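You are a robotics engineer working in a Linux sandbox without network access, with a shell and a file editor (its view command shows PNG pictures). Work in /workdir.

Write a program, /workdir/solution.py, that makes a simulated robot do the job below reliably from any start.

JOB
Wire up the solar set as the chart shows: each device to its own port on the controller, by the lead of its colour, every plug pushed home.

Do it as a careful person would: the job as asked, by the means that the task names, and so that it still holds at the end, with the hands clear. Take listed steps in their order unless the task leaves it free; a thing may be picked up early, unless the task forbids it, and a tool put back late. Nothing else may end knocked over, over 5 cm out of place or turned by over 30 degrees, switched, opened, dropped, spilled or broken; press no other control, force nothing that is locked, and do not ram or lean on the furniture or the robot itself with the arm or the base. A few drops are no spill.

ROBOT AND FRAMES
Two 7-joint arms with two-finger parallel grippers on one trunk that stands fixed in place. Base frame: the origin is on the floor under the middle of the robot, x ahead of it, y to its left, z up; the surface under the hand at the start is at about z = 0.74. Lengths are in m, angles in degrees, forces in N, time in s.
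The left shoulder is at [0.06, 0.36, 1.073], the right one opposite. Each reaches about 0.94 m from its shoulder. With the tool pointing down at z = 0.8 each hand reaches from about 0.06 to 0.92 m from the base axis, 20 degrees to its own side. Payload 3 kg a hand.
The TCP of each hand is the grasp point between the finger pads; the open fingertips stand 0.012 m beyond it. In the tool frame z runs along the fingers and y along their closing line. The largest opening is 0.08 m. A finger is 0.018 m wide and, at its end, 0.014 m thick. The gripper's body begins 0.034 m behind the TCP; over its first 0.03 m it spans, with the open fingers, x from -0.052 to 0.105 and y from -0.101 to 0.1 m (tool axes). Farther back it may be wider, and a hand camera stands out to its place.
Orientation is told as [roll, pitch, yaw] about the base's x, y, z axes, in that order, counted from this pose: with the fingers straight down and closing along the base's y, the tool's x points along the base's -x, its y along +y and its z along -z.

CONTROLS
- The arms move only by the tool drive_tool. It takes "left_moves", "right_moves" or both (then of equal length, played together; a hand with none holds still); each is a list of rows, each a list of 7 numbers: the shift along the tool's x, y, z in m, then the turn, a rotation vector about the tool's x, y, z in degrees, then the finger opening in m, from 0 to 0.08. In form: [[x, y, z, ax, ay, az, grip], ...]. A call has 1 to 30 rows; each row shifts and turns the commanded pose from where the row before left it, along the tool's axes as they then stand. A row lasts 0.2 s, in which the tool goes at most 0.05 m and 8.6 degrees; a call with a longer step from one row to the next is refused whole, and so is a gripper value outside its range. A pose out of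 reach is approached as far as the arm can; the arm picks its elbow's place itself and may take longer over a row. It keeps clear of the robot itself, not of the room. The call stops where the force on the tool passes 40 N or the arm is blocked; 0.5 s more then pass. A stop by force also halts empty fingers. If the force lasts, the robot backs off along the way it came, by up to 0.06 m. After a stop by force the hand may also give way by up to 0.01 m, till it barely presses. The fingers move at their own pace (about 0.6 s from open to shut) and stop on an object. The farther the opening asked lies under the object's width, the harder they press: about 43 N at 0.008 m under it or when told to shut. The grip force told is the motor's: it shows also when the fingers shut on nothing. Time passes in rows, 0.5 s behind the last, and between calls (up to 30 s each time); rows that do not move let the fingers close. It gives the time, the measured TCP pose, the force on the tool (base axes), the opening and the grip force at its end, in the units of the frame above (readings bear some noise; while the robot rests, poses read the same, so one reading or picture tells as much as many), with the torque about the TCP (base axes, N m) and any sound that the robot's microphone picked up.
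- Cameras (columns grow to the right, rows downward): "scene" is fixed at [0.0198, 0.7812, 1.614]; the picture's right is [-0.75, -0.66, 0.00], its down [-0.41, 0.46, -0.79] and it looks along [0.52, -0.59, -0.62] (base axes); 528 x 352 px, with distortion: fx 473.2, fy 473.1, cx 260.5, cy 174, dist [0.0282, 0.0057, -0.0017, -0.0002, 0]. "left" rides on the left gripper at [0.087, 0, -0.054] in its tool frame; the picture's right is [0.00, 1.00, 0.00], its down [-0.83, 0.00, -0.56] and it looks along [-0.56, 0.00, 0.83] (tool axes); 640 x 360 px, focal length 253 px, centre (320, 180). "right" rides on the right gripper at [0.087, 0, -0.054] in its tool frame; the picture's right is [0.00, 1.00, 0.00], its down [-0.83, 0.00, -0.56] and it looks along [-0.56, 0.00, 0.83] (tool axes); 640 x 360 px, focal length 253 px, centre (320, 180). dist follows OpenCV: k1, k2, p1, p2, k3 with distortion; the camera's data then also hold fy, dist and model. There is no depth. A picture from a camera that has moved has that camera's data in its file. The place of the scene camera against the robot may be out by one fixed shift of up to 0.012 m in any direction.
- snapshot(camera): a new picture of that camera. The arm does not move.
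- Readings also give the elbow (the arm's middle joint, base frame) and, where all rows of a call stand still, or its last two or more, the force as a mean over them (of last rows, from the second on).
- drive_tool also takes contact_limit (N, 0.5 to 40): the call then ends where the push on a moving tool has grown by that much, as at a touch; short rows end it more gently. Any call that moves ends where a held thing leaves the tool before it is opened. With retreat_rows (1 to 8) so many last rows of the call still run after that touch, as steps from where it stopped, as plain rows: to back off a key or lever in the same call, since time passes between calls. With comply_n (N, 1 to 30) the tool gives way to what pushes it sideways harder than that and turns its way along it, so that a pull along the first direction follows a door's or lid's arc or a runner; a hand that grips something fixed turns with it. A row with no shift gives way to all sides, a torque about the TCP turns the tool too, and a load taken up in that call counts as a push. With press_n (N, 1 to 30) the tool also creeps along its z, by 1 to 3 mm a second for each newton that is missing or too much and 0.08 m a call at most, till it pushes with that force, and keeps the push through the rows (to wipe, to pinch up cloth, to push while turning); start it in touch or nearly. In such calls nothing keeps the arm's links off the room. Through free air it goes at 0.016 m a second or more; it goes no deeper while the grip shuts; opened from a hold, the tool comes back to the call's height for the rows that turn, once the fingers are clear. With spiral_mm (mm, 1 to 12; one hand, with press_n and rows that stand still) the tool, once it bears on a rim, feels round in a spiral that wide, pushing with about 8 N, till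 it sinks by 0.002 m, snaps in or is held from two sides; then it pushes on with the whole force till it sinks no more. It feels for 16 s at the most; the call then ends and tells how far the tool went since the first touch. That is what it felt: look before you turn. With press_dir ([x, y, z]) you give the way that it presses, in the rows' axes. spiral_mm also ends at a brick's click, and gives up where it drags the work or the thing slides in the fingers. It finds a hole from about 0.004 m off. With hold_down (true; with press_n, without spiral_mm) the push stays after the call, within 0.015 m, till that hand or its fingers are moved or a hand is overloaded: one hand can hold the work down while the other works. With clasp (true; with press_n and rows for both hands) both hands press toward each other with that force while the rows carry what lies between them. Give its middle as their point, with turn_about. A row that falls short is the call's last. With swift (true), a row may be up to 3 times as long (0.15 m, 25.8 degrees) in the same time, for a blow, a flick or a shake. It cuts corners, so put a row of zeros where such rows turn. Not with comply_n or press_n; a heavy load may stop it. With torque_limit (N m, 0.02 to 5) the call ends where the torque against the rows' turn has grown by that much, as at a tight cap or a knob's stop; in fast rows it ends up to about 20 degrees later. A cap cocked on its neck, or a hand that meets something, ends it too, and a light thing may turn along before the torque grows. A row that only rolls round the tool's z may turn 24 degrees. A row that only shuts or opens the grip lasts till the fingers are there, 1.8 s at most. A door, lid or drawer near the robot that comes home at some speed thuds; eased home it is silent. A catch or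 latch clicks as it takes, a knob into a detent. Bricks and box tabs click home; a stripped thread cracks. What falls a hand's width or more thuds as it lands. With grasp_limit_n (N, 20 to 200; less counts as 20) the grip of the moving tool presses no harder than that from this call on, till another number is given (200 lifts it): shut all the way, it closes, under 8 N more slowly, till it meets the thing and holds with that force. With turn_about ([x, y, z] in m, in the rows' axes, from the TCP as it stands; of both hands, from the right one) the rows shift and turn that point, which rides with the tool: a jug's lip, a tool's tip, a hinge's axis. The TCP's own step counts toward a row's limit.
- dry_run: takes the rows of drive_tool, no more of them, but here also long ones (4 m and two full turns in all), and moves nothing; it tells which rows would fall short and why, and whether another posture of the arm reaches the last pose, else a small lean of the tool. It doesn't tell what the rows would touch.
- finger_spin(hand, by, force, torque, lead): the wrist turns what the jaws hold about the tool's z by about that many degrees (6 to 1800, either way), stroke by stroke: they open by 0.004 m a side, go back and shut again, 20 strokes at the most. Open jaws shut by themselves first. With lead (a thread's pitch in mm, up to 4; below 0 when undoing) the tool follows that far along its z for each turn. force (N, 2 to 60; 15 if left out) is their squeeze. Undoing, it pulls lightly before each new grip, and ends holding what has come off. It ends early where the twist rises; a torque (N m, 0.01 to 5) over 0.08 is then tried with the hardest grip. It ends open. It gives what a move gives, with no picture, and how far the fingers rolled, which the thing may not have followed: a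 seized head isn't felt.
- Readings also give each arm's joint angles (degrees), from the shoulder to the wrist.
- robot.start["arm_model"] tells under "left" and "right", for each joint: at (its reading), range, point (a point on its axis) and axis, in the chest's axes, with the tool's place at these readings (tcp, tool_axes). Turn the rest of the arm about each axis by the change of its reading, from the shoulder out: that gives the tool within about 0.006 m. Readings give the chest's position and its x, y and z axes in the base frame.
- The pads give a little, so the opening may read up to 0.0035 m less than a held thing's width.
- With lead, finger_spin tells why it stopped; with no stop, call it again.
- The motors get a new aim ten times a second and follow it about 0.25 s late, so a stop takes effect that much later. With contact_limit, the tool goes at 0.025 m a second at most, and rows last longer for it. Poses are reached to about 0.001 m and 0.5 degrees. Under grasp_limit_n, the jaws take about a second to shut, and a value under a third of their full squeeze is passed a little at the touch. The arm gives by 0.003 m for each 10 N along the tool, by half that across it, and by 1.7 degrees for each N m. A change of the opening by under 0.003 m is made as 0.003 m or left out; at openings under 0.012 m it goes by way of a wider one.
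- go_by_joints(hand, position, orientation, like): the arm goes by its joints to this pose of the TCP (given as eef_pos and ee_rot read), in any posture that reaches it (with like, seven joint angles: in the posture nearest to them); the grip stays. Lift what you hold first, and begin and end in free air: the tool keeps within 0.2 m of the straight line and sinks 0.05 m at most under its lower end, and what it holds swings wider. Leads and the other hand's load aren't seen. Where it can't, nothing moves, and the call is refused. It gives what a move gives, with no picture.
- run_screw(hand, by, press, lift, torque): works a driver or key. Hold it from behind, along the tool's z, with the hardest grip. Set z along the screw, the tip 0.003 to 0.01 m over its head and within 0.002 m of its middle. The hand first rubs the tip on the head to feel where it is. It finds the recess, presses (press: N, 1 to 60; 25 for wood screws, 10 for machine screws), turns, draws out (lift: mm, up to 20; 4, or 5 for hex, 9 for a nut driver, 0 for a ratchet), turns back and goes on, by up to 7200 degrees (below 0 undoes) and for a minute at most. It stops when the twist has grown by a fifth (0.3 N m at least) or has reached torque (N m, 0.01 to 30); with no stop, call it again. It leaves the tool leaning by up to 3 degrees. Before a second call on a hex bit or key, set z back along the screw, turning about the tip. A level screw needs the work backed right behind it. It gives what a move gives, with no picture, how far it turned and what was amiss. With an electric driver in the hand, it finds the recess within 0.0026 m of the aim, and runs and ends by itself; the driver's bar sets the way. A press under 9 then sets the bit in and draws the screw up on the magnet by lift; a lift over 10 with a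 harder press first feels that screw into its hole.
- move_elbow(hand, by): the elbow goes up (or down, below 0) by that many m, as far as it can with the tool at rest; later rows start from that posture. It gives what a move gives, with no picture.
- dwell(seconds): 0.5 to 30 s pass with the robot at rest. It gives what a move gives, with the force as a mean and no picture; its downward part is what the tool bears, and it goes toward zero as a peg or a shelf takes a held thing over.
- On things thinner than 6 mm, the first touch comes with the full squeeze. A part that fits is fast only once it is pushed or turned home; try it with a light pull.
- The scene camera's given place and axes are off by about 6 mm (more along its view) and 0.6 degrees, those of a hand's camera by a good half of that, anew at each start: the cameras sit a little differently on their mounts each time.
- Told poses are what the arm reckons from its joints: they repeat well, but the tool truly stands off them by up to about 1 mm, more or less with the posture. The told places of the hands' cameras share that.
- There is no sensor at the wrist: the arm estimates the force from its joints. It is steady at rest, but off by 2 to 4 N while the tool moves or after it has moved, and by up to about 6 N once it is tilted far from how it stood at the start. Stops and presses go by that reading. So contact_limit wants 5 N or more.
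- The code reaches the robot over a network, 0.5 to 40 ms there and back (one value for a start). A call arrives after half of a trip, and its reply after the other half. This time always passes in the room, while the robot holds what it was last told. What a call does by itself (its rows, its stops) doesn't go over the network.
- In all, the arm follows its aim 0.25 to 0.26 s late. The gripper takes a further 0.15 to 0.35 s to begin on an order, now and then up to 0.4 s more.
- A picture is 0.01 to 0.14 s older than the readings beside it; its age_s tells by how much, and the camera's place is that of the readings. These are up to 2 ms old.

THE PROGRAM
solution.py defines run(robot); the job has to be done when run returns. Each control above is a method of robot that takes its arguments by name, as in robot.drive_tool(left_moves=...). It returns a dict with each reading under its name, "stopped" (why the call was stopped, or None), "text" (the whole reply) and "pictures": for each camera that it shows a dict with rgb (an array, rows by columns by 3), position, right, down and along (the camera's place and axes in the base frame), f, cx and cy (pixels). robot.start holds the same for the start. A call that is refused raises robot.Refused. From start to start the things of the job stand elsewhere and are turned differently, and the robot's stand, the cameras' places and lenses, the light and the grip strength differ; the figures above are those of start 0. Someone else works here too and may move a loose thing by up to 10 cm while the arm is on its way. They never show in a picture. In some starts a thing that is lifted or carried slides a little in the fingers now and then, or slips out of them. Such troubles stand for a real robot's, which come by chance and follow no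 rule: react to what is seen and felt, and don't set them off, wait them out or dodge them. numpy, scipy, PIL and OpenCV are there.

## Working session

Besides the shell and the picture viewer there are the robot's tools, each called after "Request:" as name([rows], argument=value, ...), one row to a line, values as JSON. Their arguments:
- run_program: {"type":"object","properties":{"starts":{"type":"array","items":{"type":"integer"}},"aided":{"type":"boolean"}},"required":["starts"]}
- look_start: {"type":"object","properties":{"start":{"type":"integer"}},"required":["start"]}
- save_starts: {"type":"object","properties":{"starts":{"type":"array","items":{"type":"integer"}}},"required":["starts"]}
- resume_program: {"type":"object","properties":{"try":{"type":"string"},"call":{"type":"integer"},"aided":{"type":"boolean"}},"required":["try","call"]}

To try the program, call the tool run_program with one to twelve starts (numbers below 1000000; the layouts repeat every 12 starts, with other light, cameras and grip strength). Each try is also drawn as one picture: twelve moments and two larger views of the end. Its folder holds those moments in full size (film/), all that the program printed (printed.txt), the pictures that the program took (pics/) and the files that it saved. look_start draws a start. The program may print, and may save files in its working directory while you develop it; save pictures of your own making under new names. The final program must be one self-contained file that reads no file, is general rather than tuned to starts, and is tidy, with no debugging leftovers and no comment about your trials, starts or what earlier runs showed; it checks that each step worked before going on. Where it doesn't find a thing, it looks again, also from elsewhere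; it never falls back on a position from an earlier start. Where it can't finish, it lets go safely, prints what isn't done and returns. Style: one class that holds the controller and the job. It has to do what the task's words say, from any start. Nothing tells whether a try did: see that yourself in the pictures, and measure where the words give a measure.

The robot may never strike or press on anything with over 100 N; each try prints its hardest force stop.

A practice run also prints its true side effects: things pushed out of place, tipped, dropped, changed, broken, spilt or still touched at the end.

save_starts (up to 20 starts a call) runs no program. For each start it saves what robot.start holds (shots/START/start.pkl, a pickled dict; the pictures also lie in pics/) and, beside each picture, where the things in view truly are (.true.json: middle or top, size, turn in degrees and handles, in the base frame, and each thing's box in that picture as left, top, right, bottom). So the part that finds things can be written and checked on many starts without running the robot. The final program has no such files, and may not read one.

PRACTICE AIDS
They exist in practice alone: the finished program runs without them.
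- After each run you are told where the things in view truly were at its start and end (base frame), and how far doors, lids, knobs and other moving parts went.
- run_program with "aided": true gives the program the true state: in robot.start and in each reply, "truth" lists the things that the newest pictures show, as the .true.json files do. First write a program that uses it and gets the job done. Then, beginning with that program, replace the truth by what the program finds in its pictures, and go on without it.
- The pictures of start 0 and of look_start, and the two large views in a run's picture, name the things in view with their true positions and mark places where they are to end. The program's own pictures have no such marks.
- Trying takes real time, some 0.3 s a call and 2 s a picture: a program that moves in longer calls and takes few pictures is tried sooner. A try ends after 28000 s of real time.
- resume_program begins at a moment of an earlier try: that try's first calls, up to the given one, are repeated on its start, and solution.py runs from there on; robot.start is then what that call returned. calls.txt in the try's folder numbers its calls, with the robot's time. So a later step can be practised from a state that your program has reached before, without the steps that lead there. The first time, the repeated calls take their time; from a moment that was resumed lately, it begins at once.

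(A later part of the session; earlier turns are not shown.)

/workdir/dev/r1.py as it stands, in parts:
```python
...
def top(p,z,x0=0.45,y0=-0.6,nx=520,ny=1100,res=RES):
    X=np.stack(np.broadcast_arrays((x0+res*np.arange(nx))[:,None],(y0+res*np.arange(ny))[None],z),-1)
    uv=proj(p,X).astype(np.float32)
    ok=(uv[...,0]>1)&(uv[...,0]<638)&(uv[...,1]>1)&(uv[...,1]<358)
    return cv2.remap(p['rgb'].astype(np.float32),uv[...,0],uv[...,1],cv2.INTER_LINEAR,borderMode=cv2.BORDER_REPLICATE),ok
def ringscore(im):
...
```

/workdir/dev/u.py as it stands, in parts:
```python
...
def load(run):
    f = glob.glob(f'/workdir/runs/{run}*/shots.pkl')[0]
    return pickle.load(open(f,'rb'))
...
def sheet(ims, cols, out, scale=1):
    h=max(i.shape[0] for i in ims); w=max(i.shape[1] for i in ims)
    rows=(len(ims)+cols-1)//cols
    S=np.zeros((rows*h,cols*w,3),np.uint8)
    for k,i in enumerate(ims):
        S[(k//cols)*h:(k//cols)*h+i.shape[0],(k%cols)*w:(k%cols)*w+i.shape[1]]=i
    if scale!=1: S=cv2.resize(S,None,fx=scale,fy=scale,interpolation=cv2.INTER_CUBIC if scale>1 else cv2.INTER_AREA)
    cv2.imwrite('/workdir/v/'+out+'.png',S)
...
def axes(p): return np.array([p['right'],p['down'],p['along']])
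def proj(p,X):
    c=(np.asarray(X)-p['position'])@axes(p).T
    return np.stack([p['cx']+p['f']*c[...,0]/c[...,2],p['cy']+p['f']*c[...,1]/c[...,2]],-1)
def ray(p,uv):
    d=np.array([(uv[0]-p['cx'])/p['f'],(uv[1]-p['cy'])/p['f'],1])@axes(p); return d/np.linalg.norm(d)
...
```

View /workdir/v/a.png

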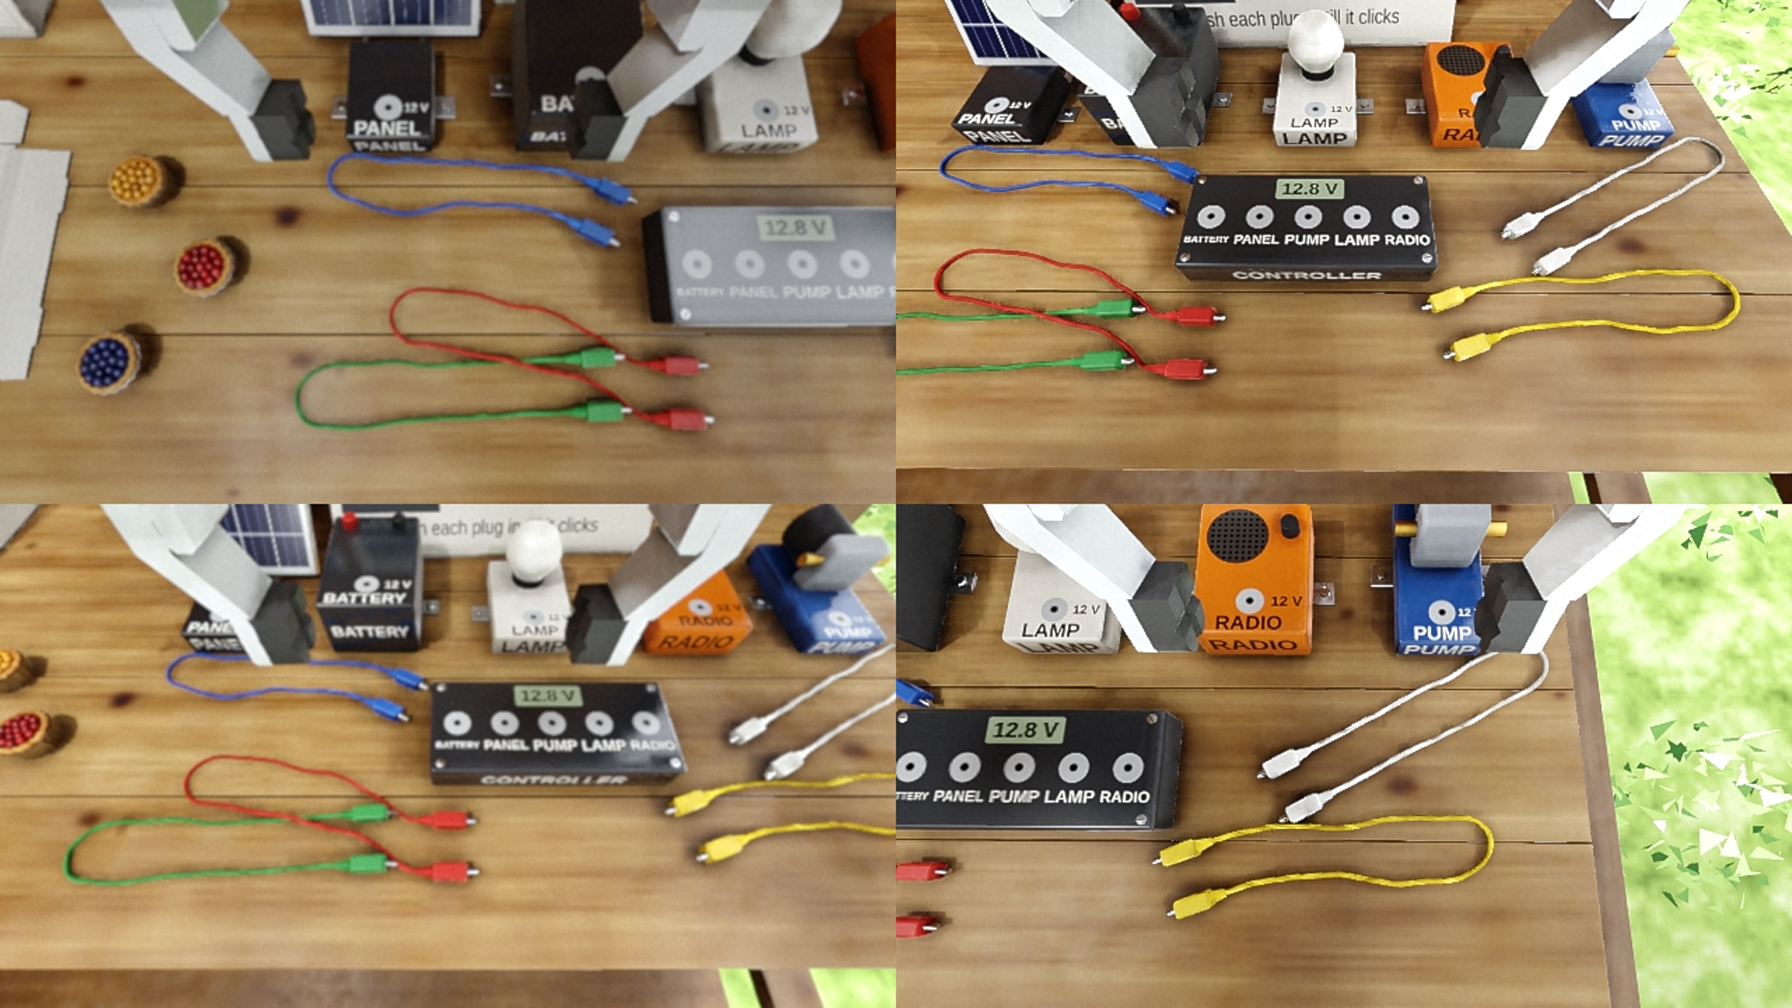

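View /workdir/v/b.png

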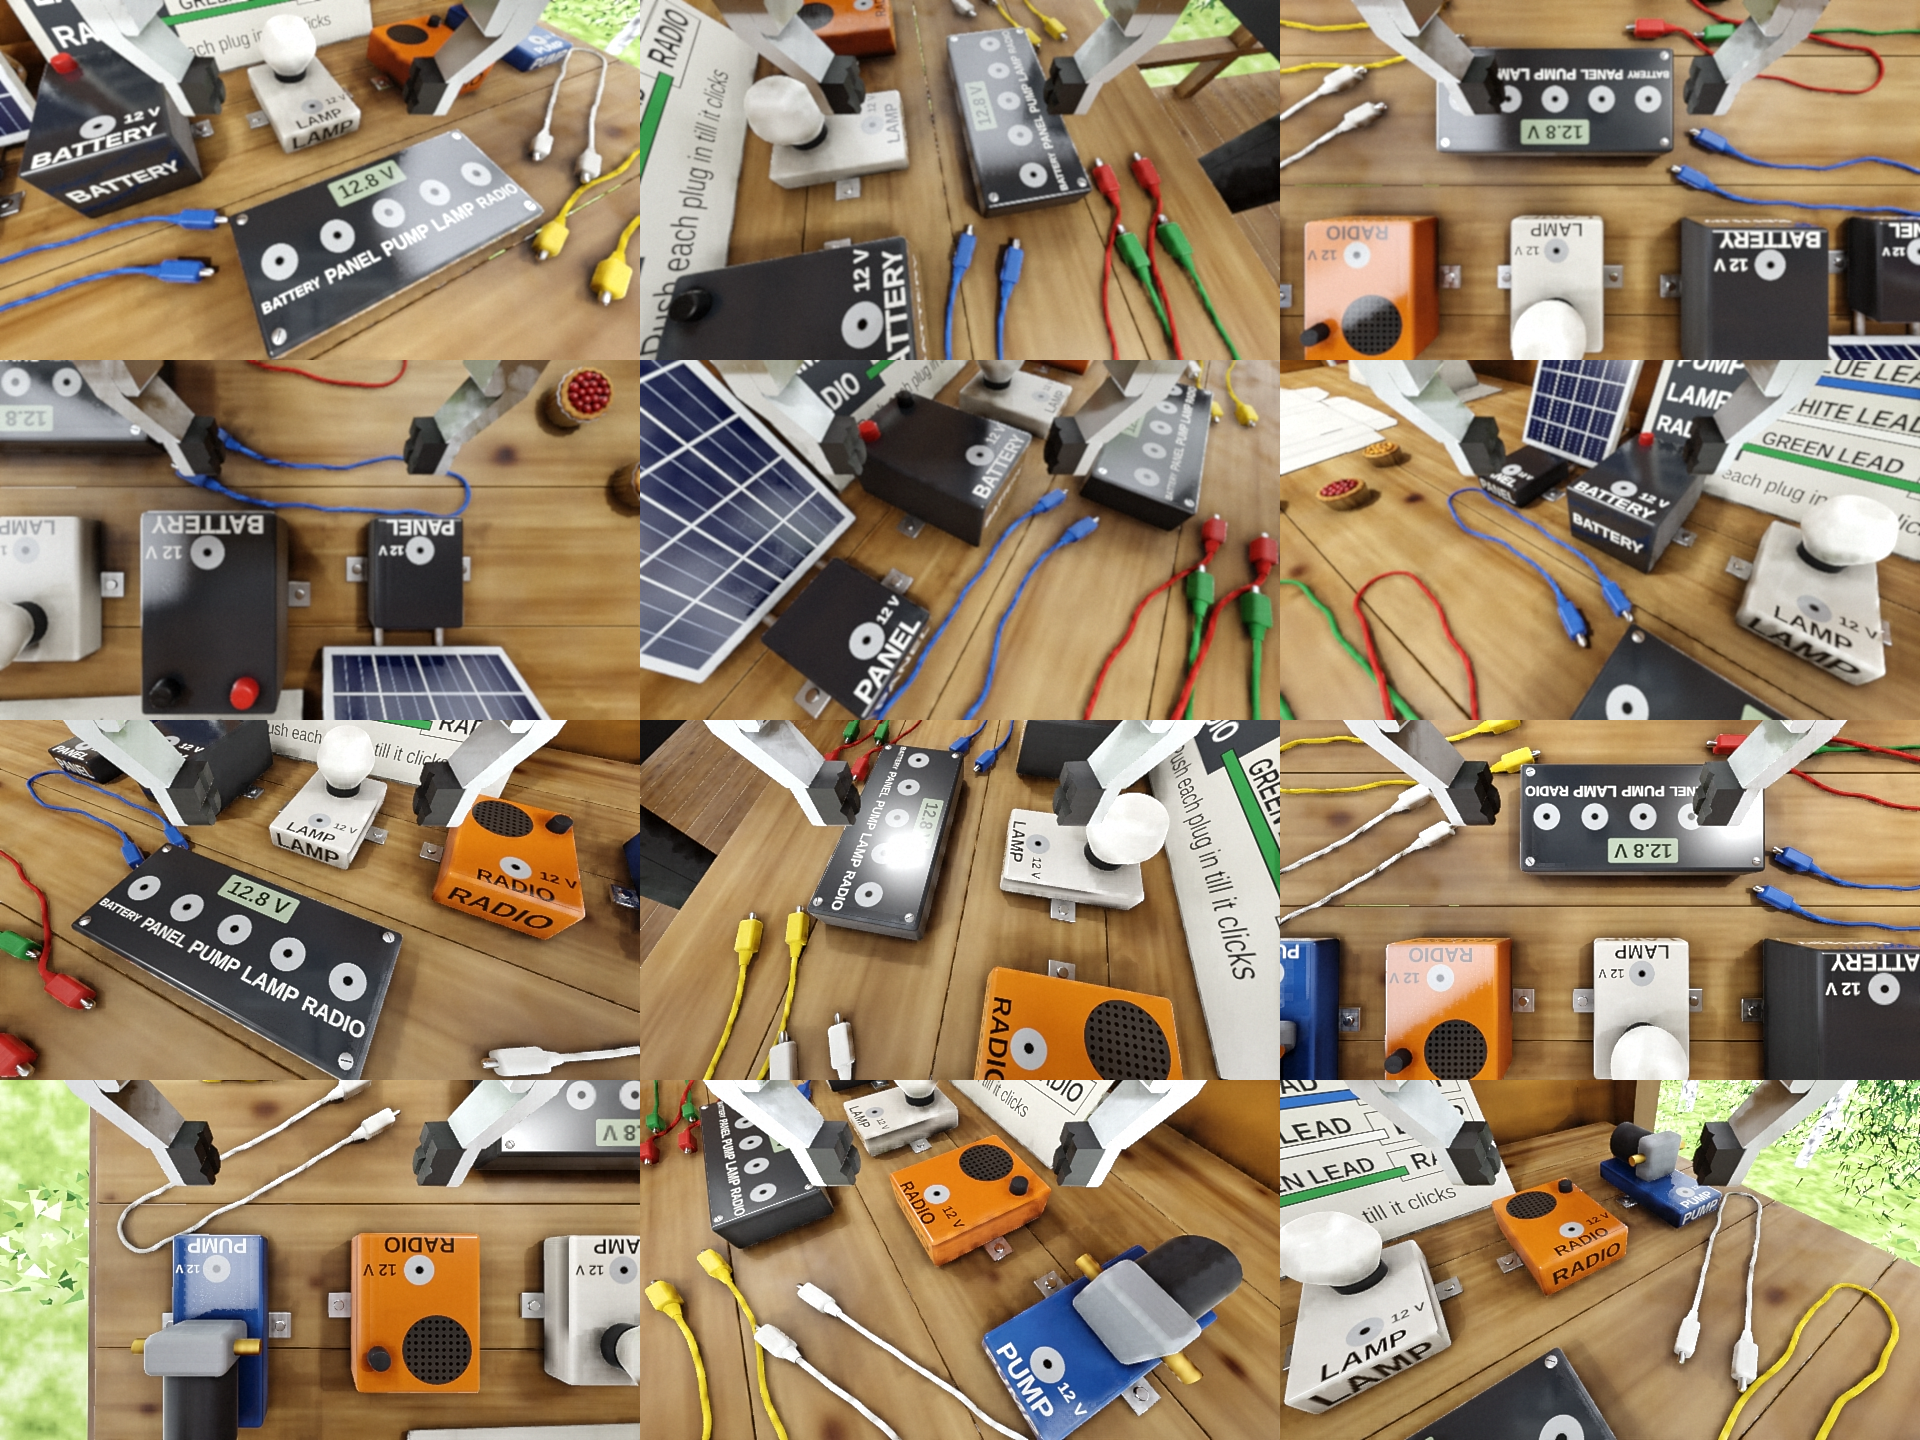

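```bash
cd /workdir/dev; cat > c1.py <<'EOF'
from u import *
from scipy.optimize import least_squares
import time
from r1 import ringscore, top
RUNS=['006_start20','007_start12','007_start13','007_start14','007_start18','007_start22','007_start23']
def rings(p):
    out=[]
    for z in (0.772,0.805):
        im,ok=top(p,z);sc=ringscore(im)*ok
        ok2=((np.stack(np.broadcast_arrays((0.45+0.001*np.arange(520))[:,None],(-0.6+0.001*np.arange(1100))[None],z),-1)-p['position'])@p['along'])>0.05
        sc=sc*ok2
        d=cv2.dilate(sc,np.ones((15,15)))
        for a,b in np.argwhere((sc==d)&(sc>0.7)):
            if not(0<a<519 and 0<b<1099): continue
            da=0.5*(sc[a-1,b]-sc[a+1,b])/(sc[a-1,b]-2*sc[a,b]+sc[a+1,b]);db=0.5*(sc[a,b-1]-sc[a,b+1])/(sc[a,b-1]-2*sc[a,b]+sc[a,b+1])
            out.append((sc[a,b],proj(p,[0.45+(a+da)/1000,-0.6+(b+db)/1000,z])))
    out.sort(key=lambda t:-t[0]);keep=[]
    for s,uv in out:
        if all(np.linalg.norm(uv-k)>5 for k in keep):keep.append(uv)
    return keep
def corrected(p,m):
    A=axes(p);q=dict(p);q['position']=p['position']+m[:3]@A
    q['right'],q['down'],q['along']=Rot.from_rotvec(m[3:6]).as_matrix()@A
    return q
def calibrate(S,use=None,verbose=True):
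    V=[p for p in S if p['cam']!='scene' and (use is None or p['tag'] in use)]
    obs=[(i,uv) for i,p in enumerate(V) for uv in p.setdefault('rings',None) or p.__setitem__('rings',rings(p)) or p['rings']]
    vi=np.array([i for i,_ in obs]);O=np.array([V[i]['position'] for i in vi]);D=np.array([ray(V[i],uv) for i,uv in obs])
    free=np.ones(len(obs),bool);pts=[];lab=np.full(len(obs),-1)
    zs=np.arange(0.755,0.825,0.002);P=O[None]+D[None]*((zs[:,None]-O[:,2])/D[:,2])[...,None]
    W=np.exp(-0.5*(np.linalg.norm(P[:,:,None]-P[:,None],axis=-1)/0.007)**2)
    while len(pts)<10:
        sup=(W*free).sum(2)*free;k,j=np.unravel_index(sup.argmax(),sup.shape)
        if sup[k,j]<1.8:break
        mem=free&(W[k,j]>0.03);lab[mem]=len(pts);pts.append(P[k,mem].mean(0));free&=~mem
    pts=np.array(pts);n=len(pts);UV=np.array([uv for _,uv in obs])
    def res(x):
        X=x[12:].reshape(n,3);r=[]
        for i,p in enumerate(V):
            m=(vi==i)&(lab>=0);q=corrected(p,x[:6] if p['cam']=='left' else x[6:12])
            r.append((proj(q,X[lab[m]])-UV[m]).ravel()/0.5)
        return np.concatenate(r+[x[:12]/np.tile([0.003]*3+[0.006]*3,2)])
    s=least_squares(res,np.r_[np.zeros(12),pts.ravel()],loss='soft_l1',x_scale=0.003)
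    X=s.x[12:].reshape(n,3);cnt=np.bincount(lab[lab>=0]);o=np.lexsort((-X[:,1],X[:,0]>X[:,0].mean()))
    sd=np.sqrt(np.diag(np.linalg.inv(s.jac.T@s.jac)))
    if verbose:
        print(' rms px',(s.fun[:-12]*0.5).std().round(2),'n',cnt[o],'unused',free.sum());print(' mounts',(s.x[:12]*1000).round(1));print(' sd',(sd[:12]*1000).round(1))
        C=X[o[:5]].mean(0);print(' C',C);print(' dx',((X[o,0]-C[0])*1000).round(1));print(' dy',((X[o,1]-C[1])*1000).round(1));print(' z',(X[o,2]*1000).round(1))
    return {'left':s.x[:6],'right':s.x[6:12]},X[o]
if __name__=='__main__':
    cal={}
    for r in RUNS:
        S=load(r);t=time.time();print(r,S[0]['f'],S[1]['f'],[k for k in S[0] if k in('dist','fy')]);cal[r]=calibrate(S)
    pickle.dump(cal,open('cal.pkl','wb'))
EOF
time python3 c1.py
```

```text
006_start20 252.9 252.9 []
 rms px 0.3 n [10 12 12 11 10  6  8 15  9  6] unused 2
 mounts [-2.9  1.6  3.2 -5.3 -1.6 -2.2 -0.2 -1.7 -4.3  3.7  3.9  5.2]
 sd [0.2 0.3 0.3 1.1 0.7 0.6 0.2 0.3 0.3 1.2 0.7 0.6]
 C [ 0.6746 -0.1805  0.7768]
 dx [  0.    0.1   0.   -0.   -0.1 145.1 144.9 144.9 144.7 145. ]
 dy [  87.8   43.9    0.   -43.9  -87.8  349.4  179.8    0.1 -179.7 -349.6]
 z [776.7 776.8 776.7 776.7 776.8 773.1 810.9 769.  783.2 767.6]
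007_start12 252.9 252.9 []
 rms px 0.37 n [11 11 14 11  9  5  8 16 10  7] unused 0
 mounts [-1.1  2.5 -9.   1.1  4.5  4.4 -1.5  0.3  0.2  5.8 -3.6  7.3]
 sd [0.2 0.4 0.4 1.2 0.6 0.7 0.2 0.4 0.3 1.2 0.6 0.6]
 C [ 0.6758 -0.0299  0.7768]
 dx [ -0.3  -0.2   0.    0.1   0.3 144.7 144.8 145.1 145.8 146.1]
 dy [  88.    43.9   -0.1  -43.9  -87.9  350.   179.9    0.1 -179.8 -349.8]
 z [776.8 776.9 776.8 776.7 776.6 772.5 810.4 768.6 782.5 767.2]
007_start13 252.9 252.9 []
 rms px 0.31 n [11 12 13 10  9  7  9 15  9  6] unused 0
 mounts [ 4.8  2.2  1.2  5.5  2.3  2.8  3.5 -4.  -2.6  6.5  1.2  4. ]
 sd [0.2 0.3 0.3 1.1 0.6 0.6 0.2 0.3 0.4 1.1 0.7 0.6]
 C [ 0.6754 -0.0794  0.7768]
 dx [ -0.1  -0.   -0.    0.1   0.1 144.6 144.7 144.8 144.9 145.4]
 dy [  87.6   43.8    0.   -43.8  -87.7  349.3  179.6    0.1 -179.3 -348.9]
 z [776.7 776.8 776.8 776.7 776.8 772.5 810.3 768.8 782.9 767.4]
007_start14 252.9 252.9 []
 rms px 0.39 n [11 12 13 12  9  6  8 16  9  5] unused 3
 mounts [ 0.8 -0.4  8.  -3.3 -1.3  2.6  3.1 -3.9 -3.3 10.1  1.  -2.8]
 sd [0.2 0.3 0.4 1.1 0.8 0.7 0.2 0.3 0.4 1.2 0.6 0.7]
 C [ 0.6253 -0.1297  0.7767]
 dx [ -0.2  -0.1   0.1   0.1   0.2 144.3 144.5 144.9 145.3 145.9]
 dy [  87.7   43.8    0.   -43.8  -87.8  349.5  179.7    0.2 -179.4 -349.3]
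 z [776.5 776.6 776.7 776.7 776.7 772.8 810.1 768.6 782.8 767.2]
007_start18 252.9 252.9 []
 rms px 0.4 n [10 12 13 11  9  5  8 15 11  6] unused 1
 mounts [-0.9  3.3  1.2  5.  -0.8 -7.   3.4  2.6  6.6  3.8  2.1 -5. ]
 sd [0.2 0.3 0.3 1.1 0.6 0.6 0.2 0.3 0.3 1.2 0.8 0.7]
 C [ 0.6242 -0.1312  0.7764]
 dx [  0.5   0.1  -0.1  -0.1  -0.4 146.4 145.9 145.5 144.7 144.6]
 dy [  88.4   44.    -0.   -44.   -88.3  350.6  180.2   -0.4 -180.9 -351.1]
 z [776.4 776.4 776.4 776.4 776.5 771.8 810.4 768.2 782.4 766.5]
007_start22 252.9 252.9 []
 rms px 0.33 n [11 11 13 11 10  5  8 15  9  6] unused 1
 mounts [ -0.7   2.1  -4.1  -0.9  -2.7  -0.2  -1.5  -0.2 -10.7  -0.2   0.2  -3.6]
 sd [0.2 0.3 0.3 1.1 0.6 0.6 0.2 0.4 0.3 1.2 0.6 0.6]
 C [ 0.6747 -0.1312  0.7759]
 dx [  0.3   0.1  -0.1  -0.1  -0.2 146.3 145.8 145.4 144.8 145. ]
 dy [  88.4   44.1   -0.   -44.1  -88.5  350.7  180.4   -0.3 -180.8 -350.7]
 z [775.9 775.9 775.9 775.8 776.  772.  810.5 767.8 782.1 765.7]
007_start23 252.9 252.9 []
 rms px 0.53 n [10 12 12 10  9  5 10 15  9  6] unused 0
 mounts [ 3.4  1.1  9.1 -0.2  1.8  2.9 -4.6  1.9  5.4 -0.4 -4.1  5.3]
 sd [0.2 0.3 0.4 1.2 0.7 0.7 0.2 0.4 0.4 1.3 0.7 0.8]
 C [ 0.6754 -0.0304  0.7762]
 dx [ -0.4  -0.1  -0.    0.2   0.3 144.2 144.2 145.3 145.6 146. ]
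 dy [  88.    44.    -0.   -43.9  -88.   350.1  180.3    0.3 -179.7 -349.8]
 z [776.2 776.3 776.2 776.2 776.  771.8 809.8 768.1 782.5 766.6]
real	0m34.600s
user	0m34.636s
sys	0m2.688s
```

```bash
cd /workdir/dev; cat > k1.py <<'EOF'
from c1 import *
cal=pickle.load(open('cal.pkl','rb'))
def data():
    for r in RUNS:
        S=load(r);m,X=cal[r]
        yield r,[corrected(p,m[p['cam']]) for p in S if p['cam']!='scene'],X
if __name__=='__main__':
  ims=[]
  for r,V,X in data():
    C=X[:5].mean(0)
    for p in V[:4]:
        hsv=cv2.cvtColor(p['rgb'].astype(np.float32)/255,cv2.COLOR_RGB2HSV)
        o=[]
        for col in 'red yellow green blue white'.split():
            v=[]
            for t in p['truth']:
                if t['name']==col+' plug':
                    u=np.round(proj(p,t['centre'])).astype(int)
                    if 3<u[0]<636 and 115<u[1]<240 or 3<u[0]<636 and 3<u[1]<240:v.append(p['rgb'][u[1]-1:u[1]+2,u[0]-1:u[0]+2].reshape(-1,3))
            o.append(str(np.median(np.vstack(v),0).astype(int)) if v else '-')
        if p['tag']=='S2':print(r[-2:],p['cam'][0],'tab',np.median(p['rgb'][60:200].reshape(-1,3),0),*o)
        if p['tag']=='S1':ims.append(bgr(p))
  sheet(ims[:12],3,'a')
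EOF
python3 k1.py
```

```text
20 r tab [179. 152. 102.] [219  87  76] [251 247 150] [ 73 184  94] [ 90 149 231] [234 244 243]
20 l tab [177. 145.  95.] [220  82  70] [237 222 109] [ 98 183 108] [ 71 131 203] [225 226 222]
12 r tab [172. 137.  89.] [195  55  49] [246 230 106] [ 82 170  99] [ 42 101 191] [243 244 243]
12 l tab [183. 147.  96.] [221  72  63] [249 231 107] [ 93 185 108] [ 63 119 206] [234 235 231]
13 r tab [183. 154. 107.] [231  83  75] [255 246 105] [ 78 176 102] [ 98 160 239] [255 255 255]
13 l tab [173. 141.  97.] [194  61  55] [223 202  81] [ 95 178 116] [ 71 114 183] [215 210 211]
14 r tab [167. 128.  74.] [193  45  35] [253 228  82] [ 54 146  64] [ 60 104 180] [248 242 234]
14 l tab [144. 112.  67.] [175  45  34] [201 181  72] [ 73 154  82] [ 46  92 159] [190 189 182]
18 r tab [187. 152.  96.] [215  61  53] [255 255 109] [ 82 188 106] [ 78 149 242] [248 249 247]
18 l tab [183. 157. 106.] [224  77  68] [237 227  77] [102 206 138] [ 68 133 225] [230 240 242]
22 r tab [145. 111.  71.] [172  53  50] [223 203  84] [ 41 122  56] [ 54  95 166] [223 217 216]
22 l tab [171. 136.  95.] [208  62  61] [232 212  87] [ 85 190 120] [ 42  94 192] [246 250 253]
23 r tab [153. 120.  73.] [184  71  67] [226 209  57] [ 55 136  73] [ 70  99 172] [227 228 227]
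23 l tab [163. 130.  84.] [185  45  39] [223 207  61] [ 64 162  90] [ 62 111 192] [207 210 210]
```

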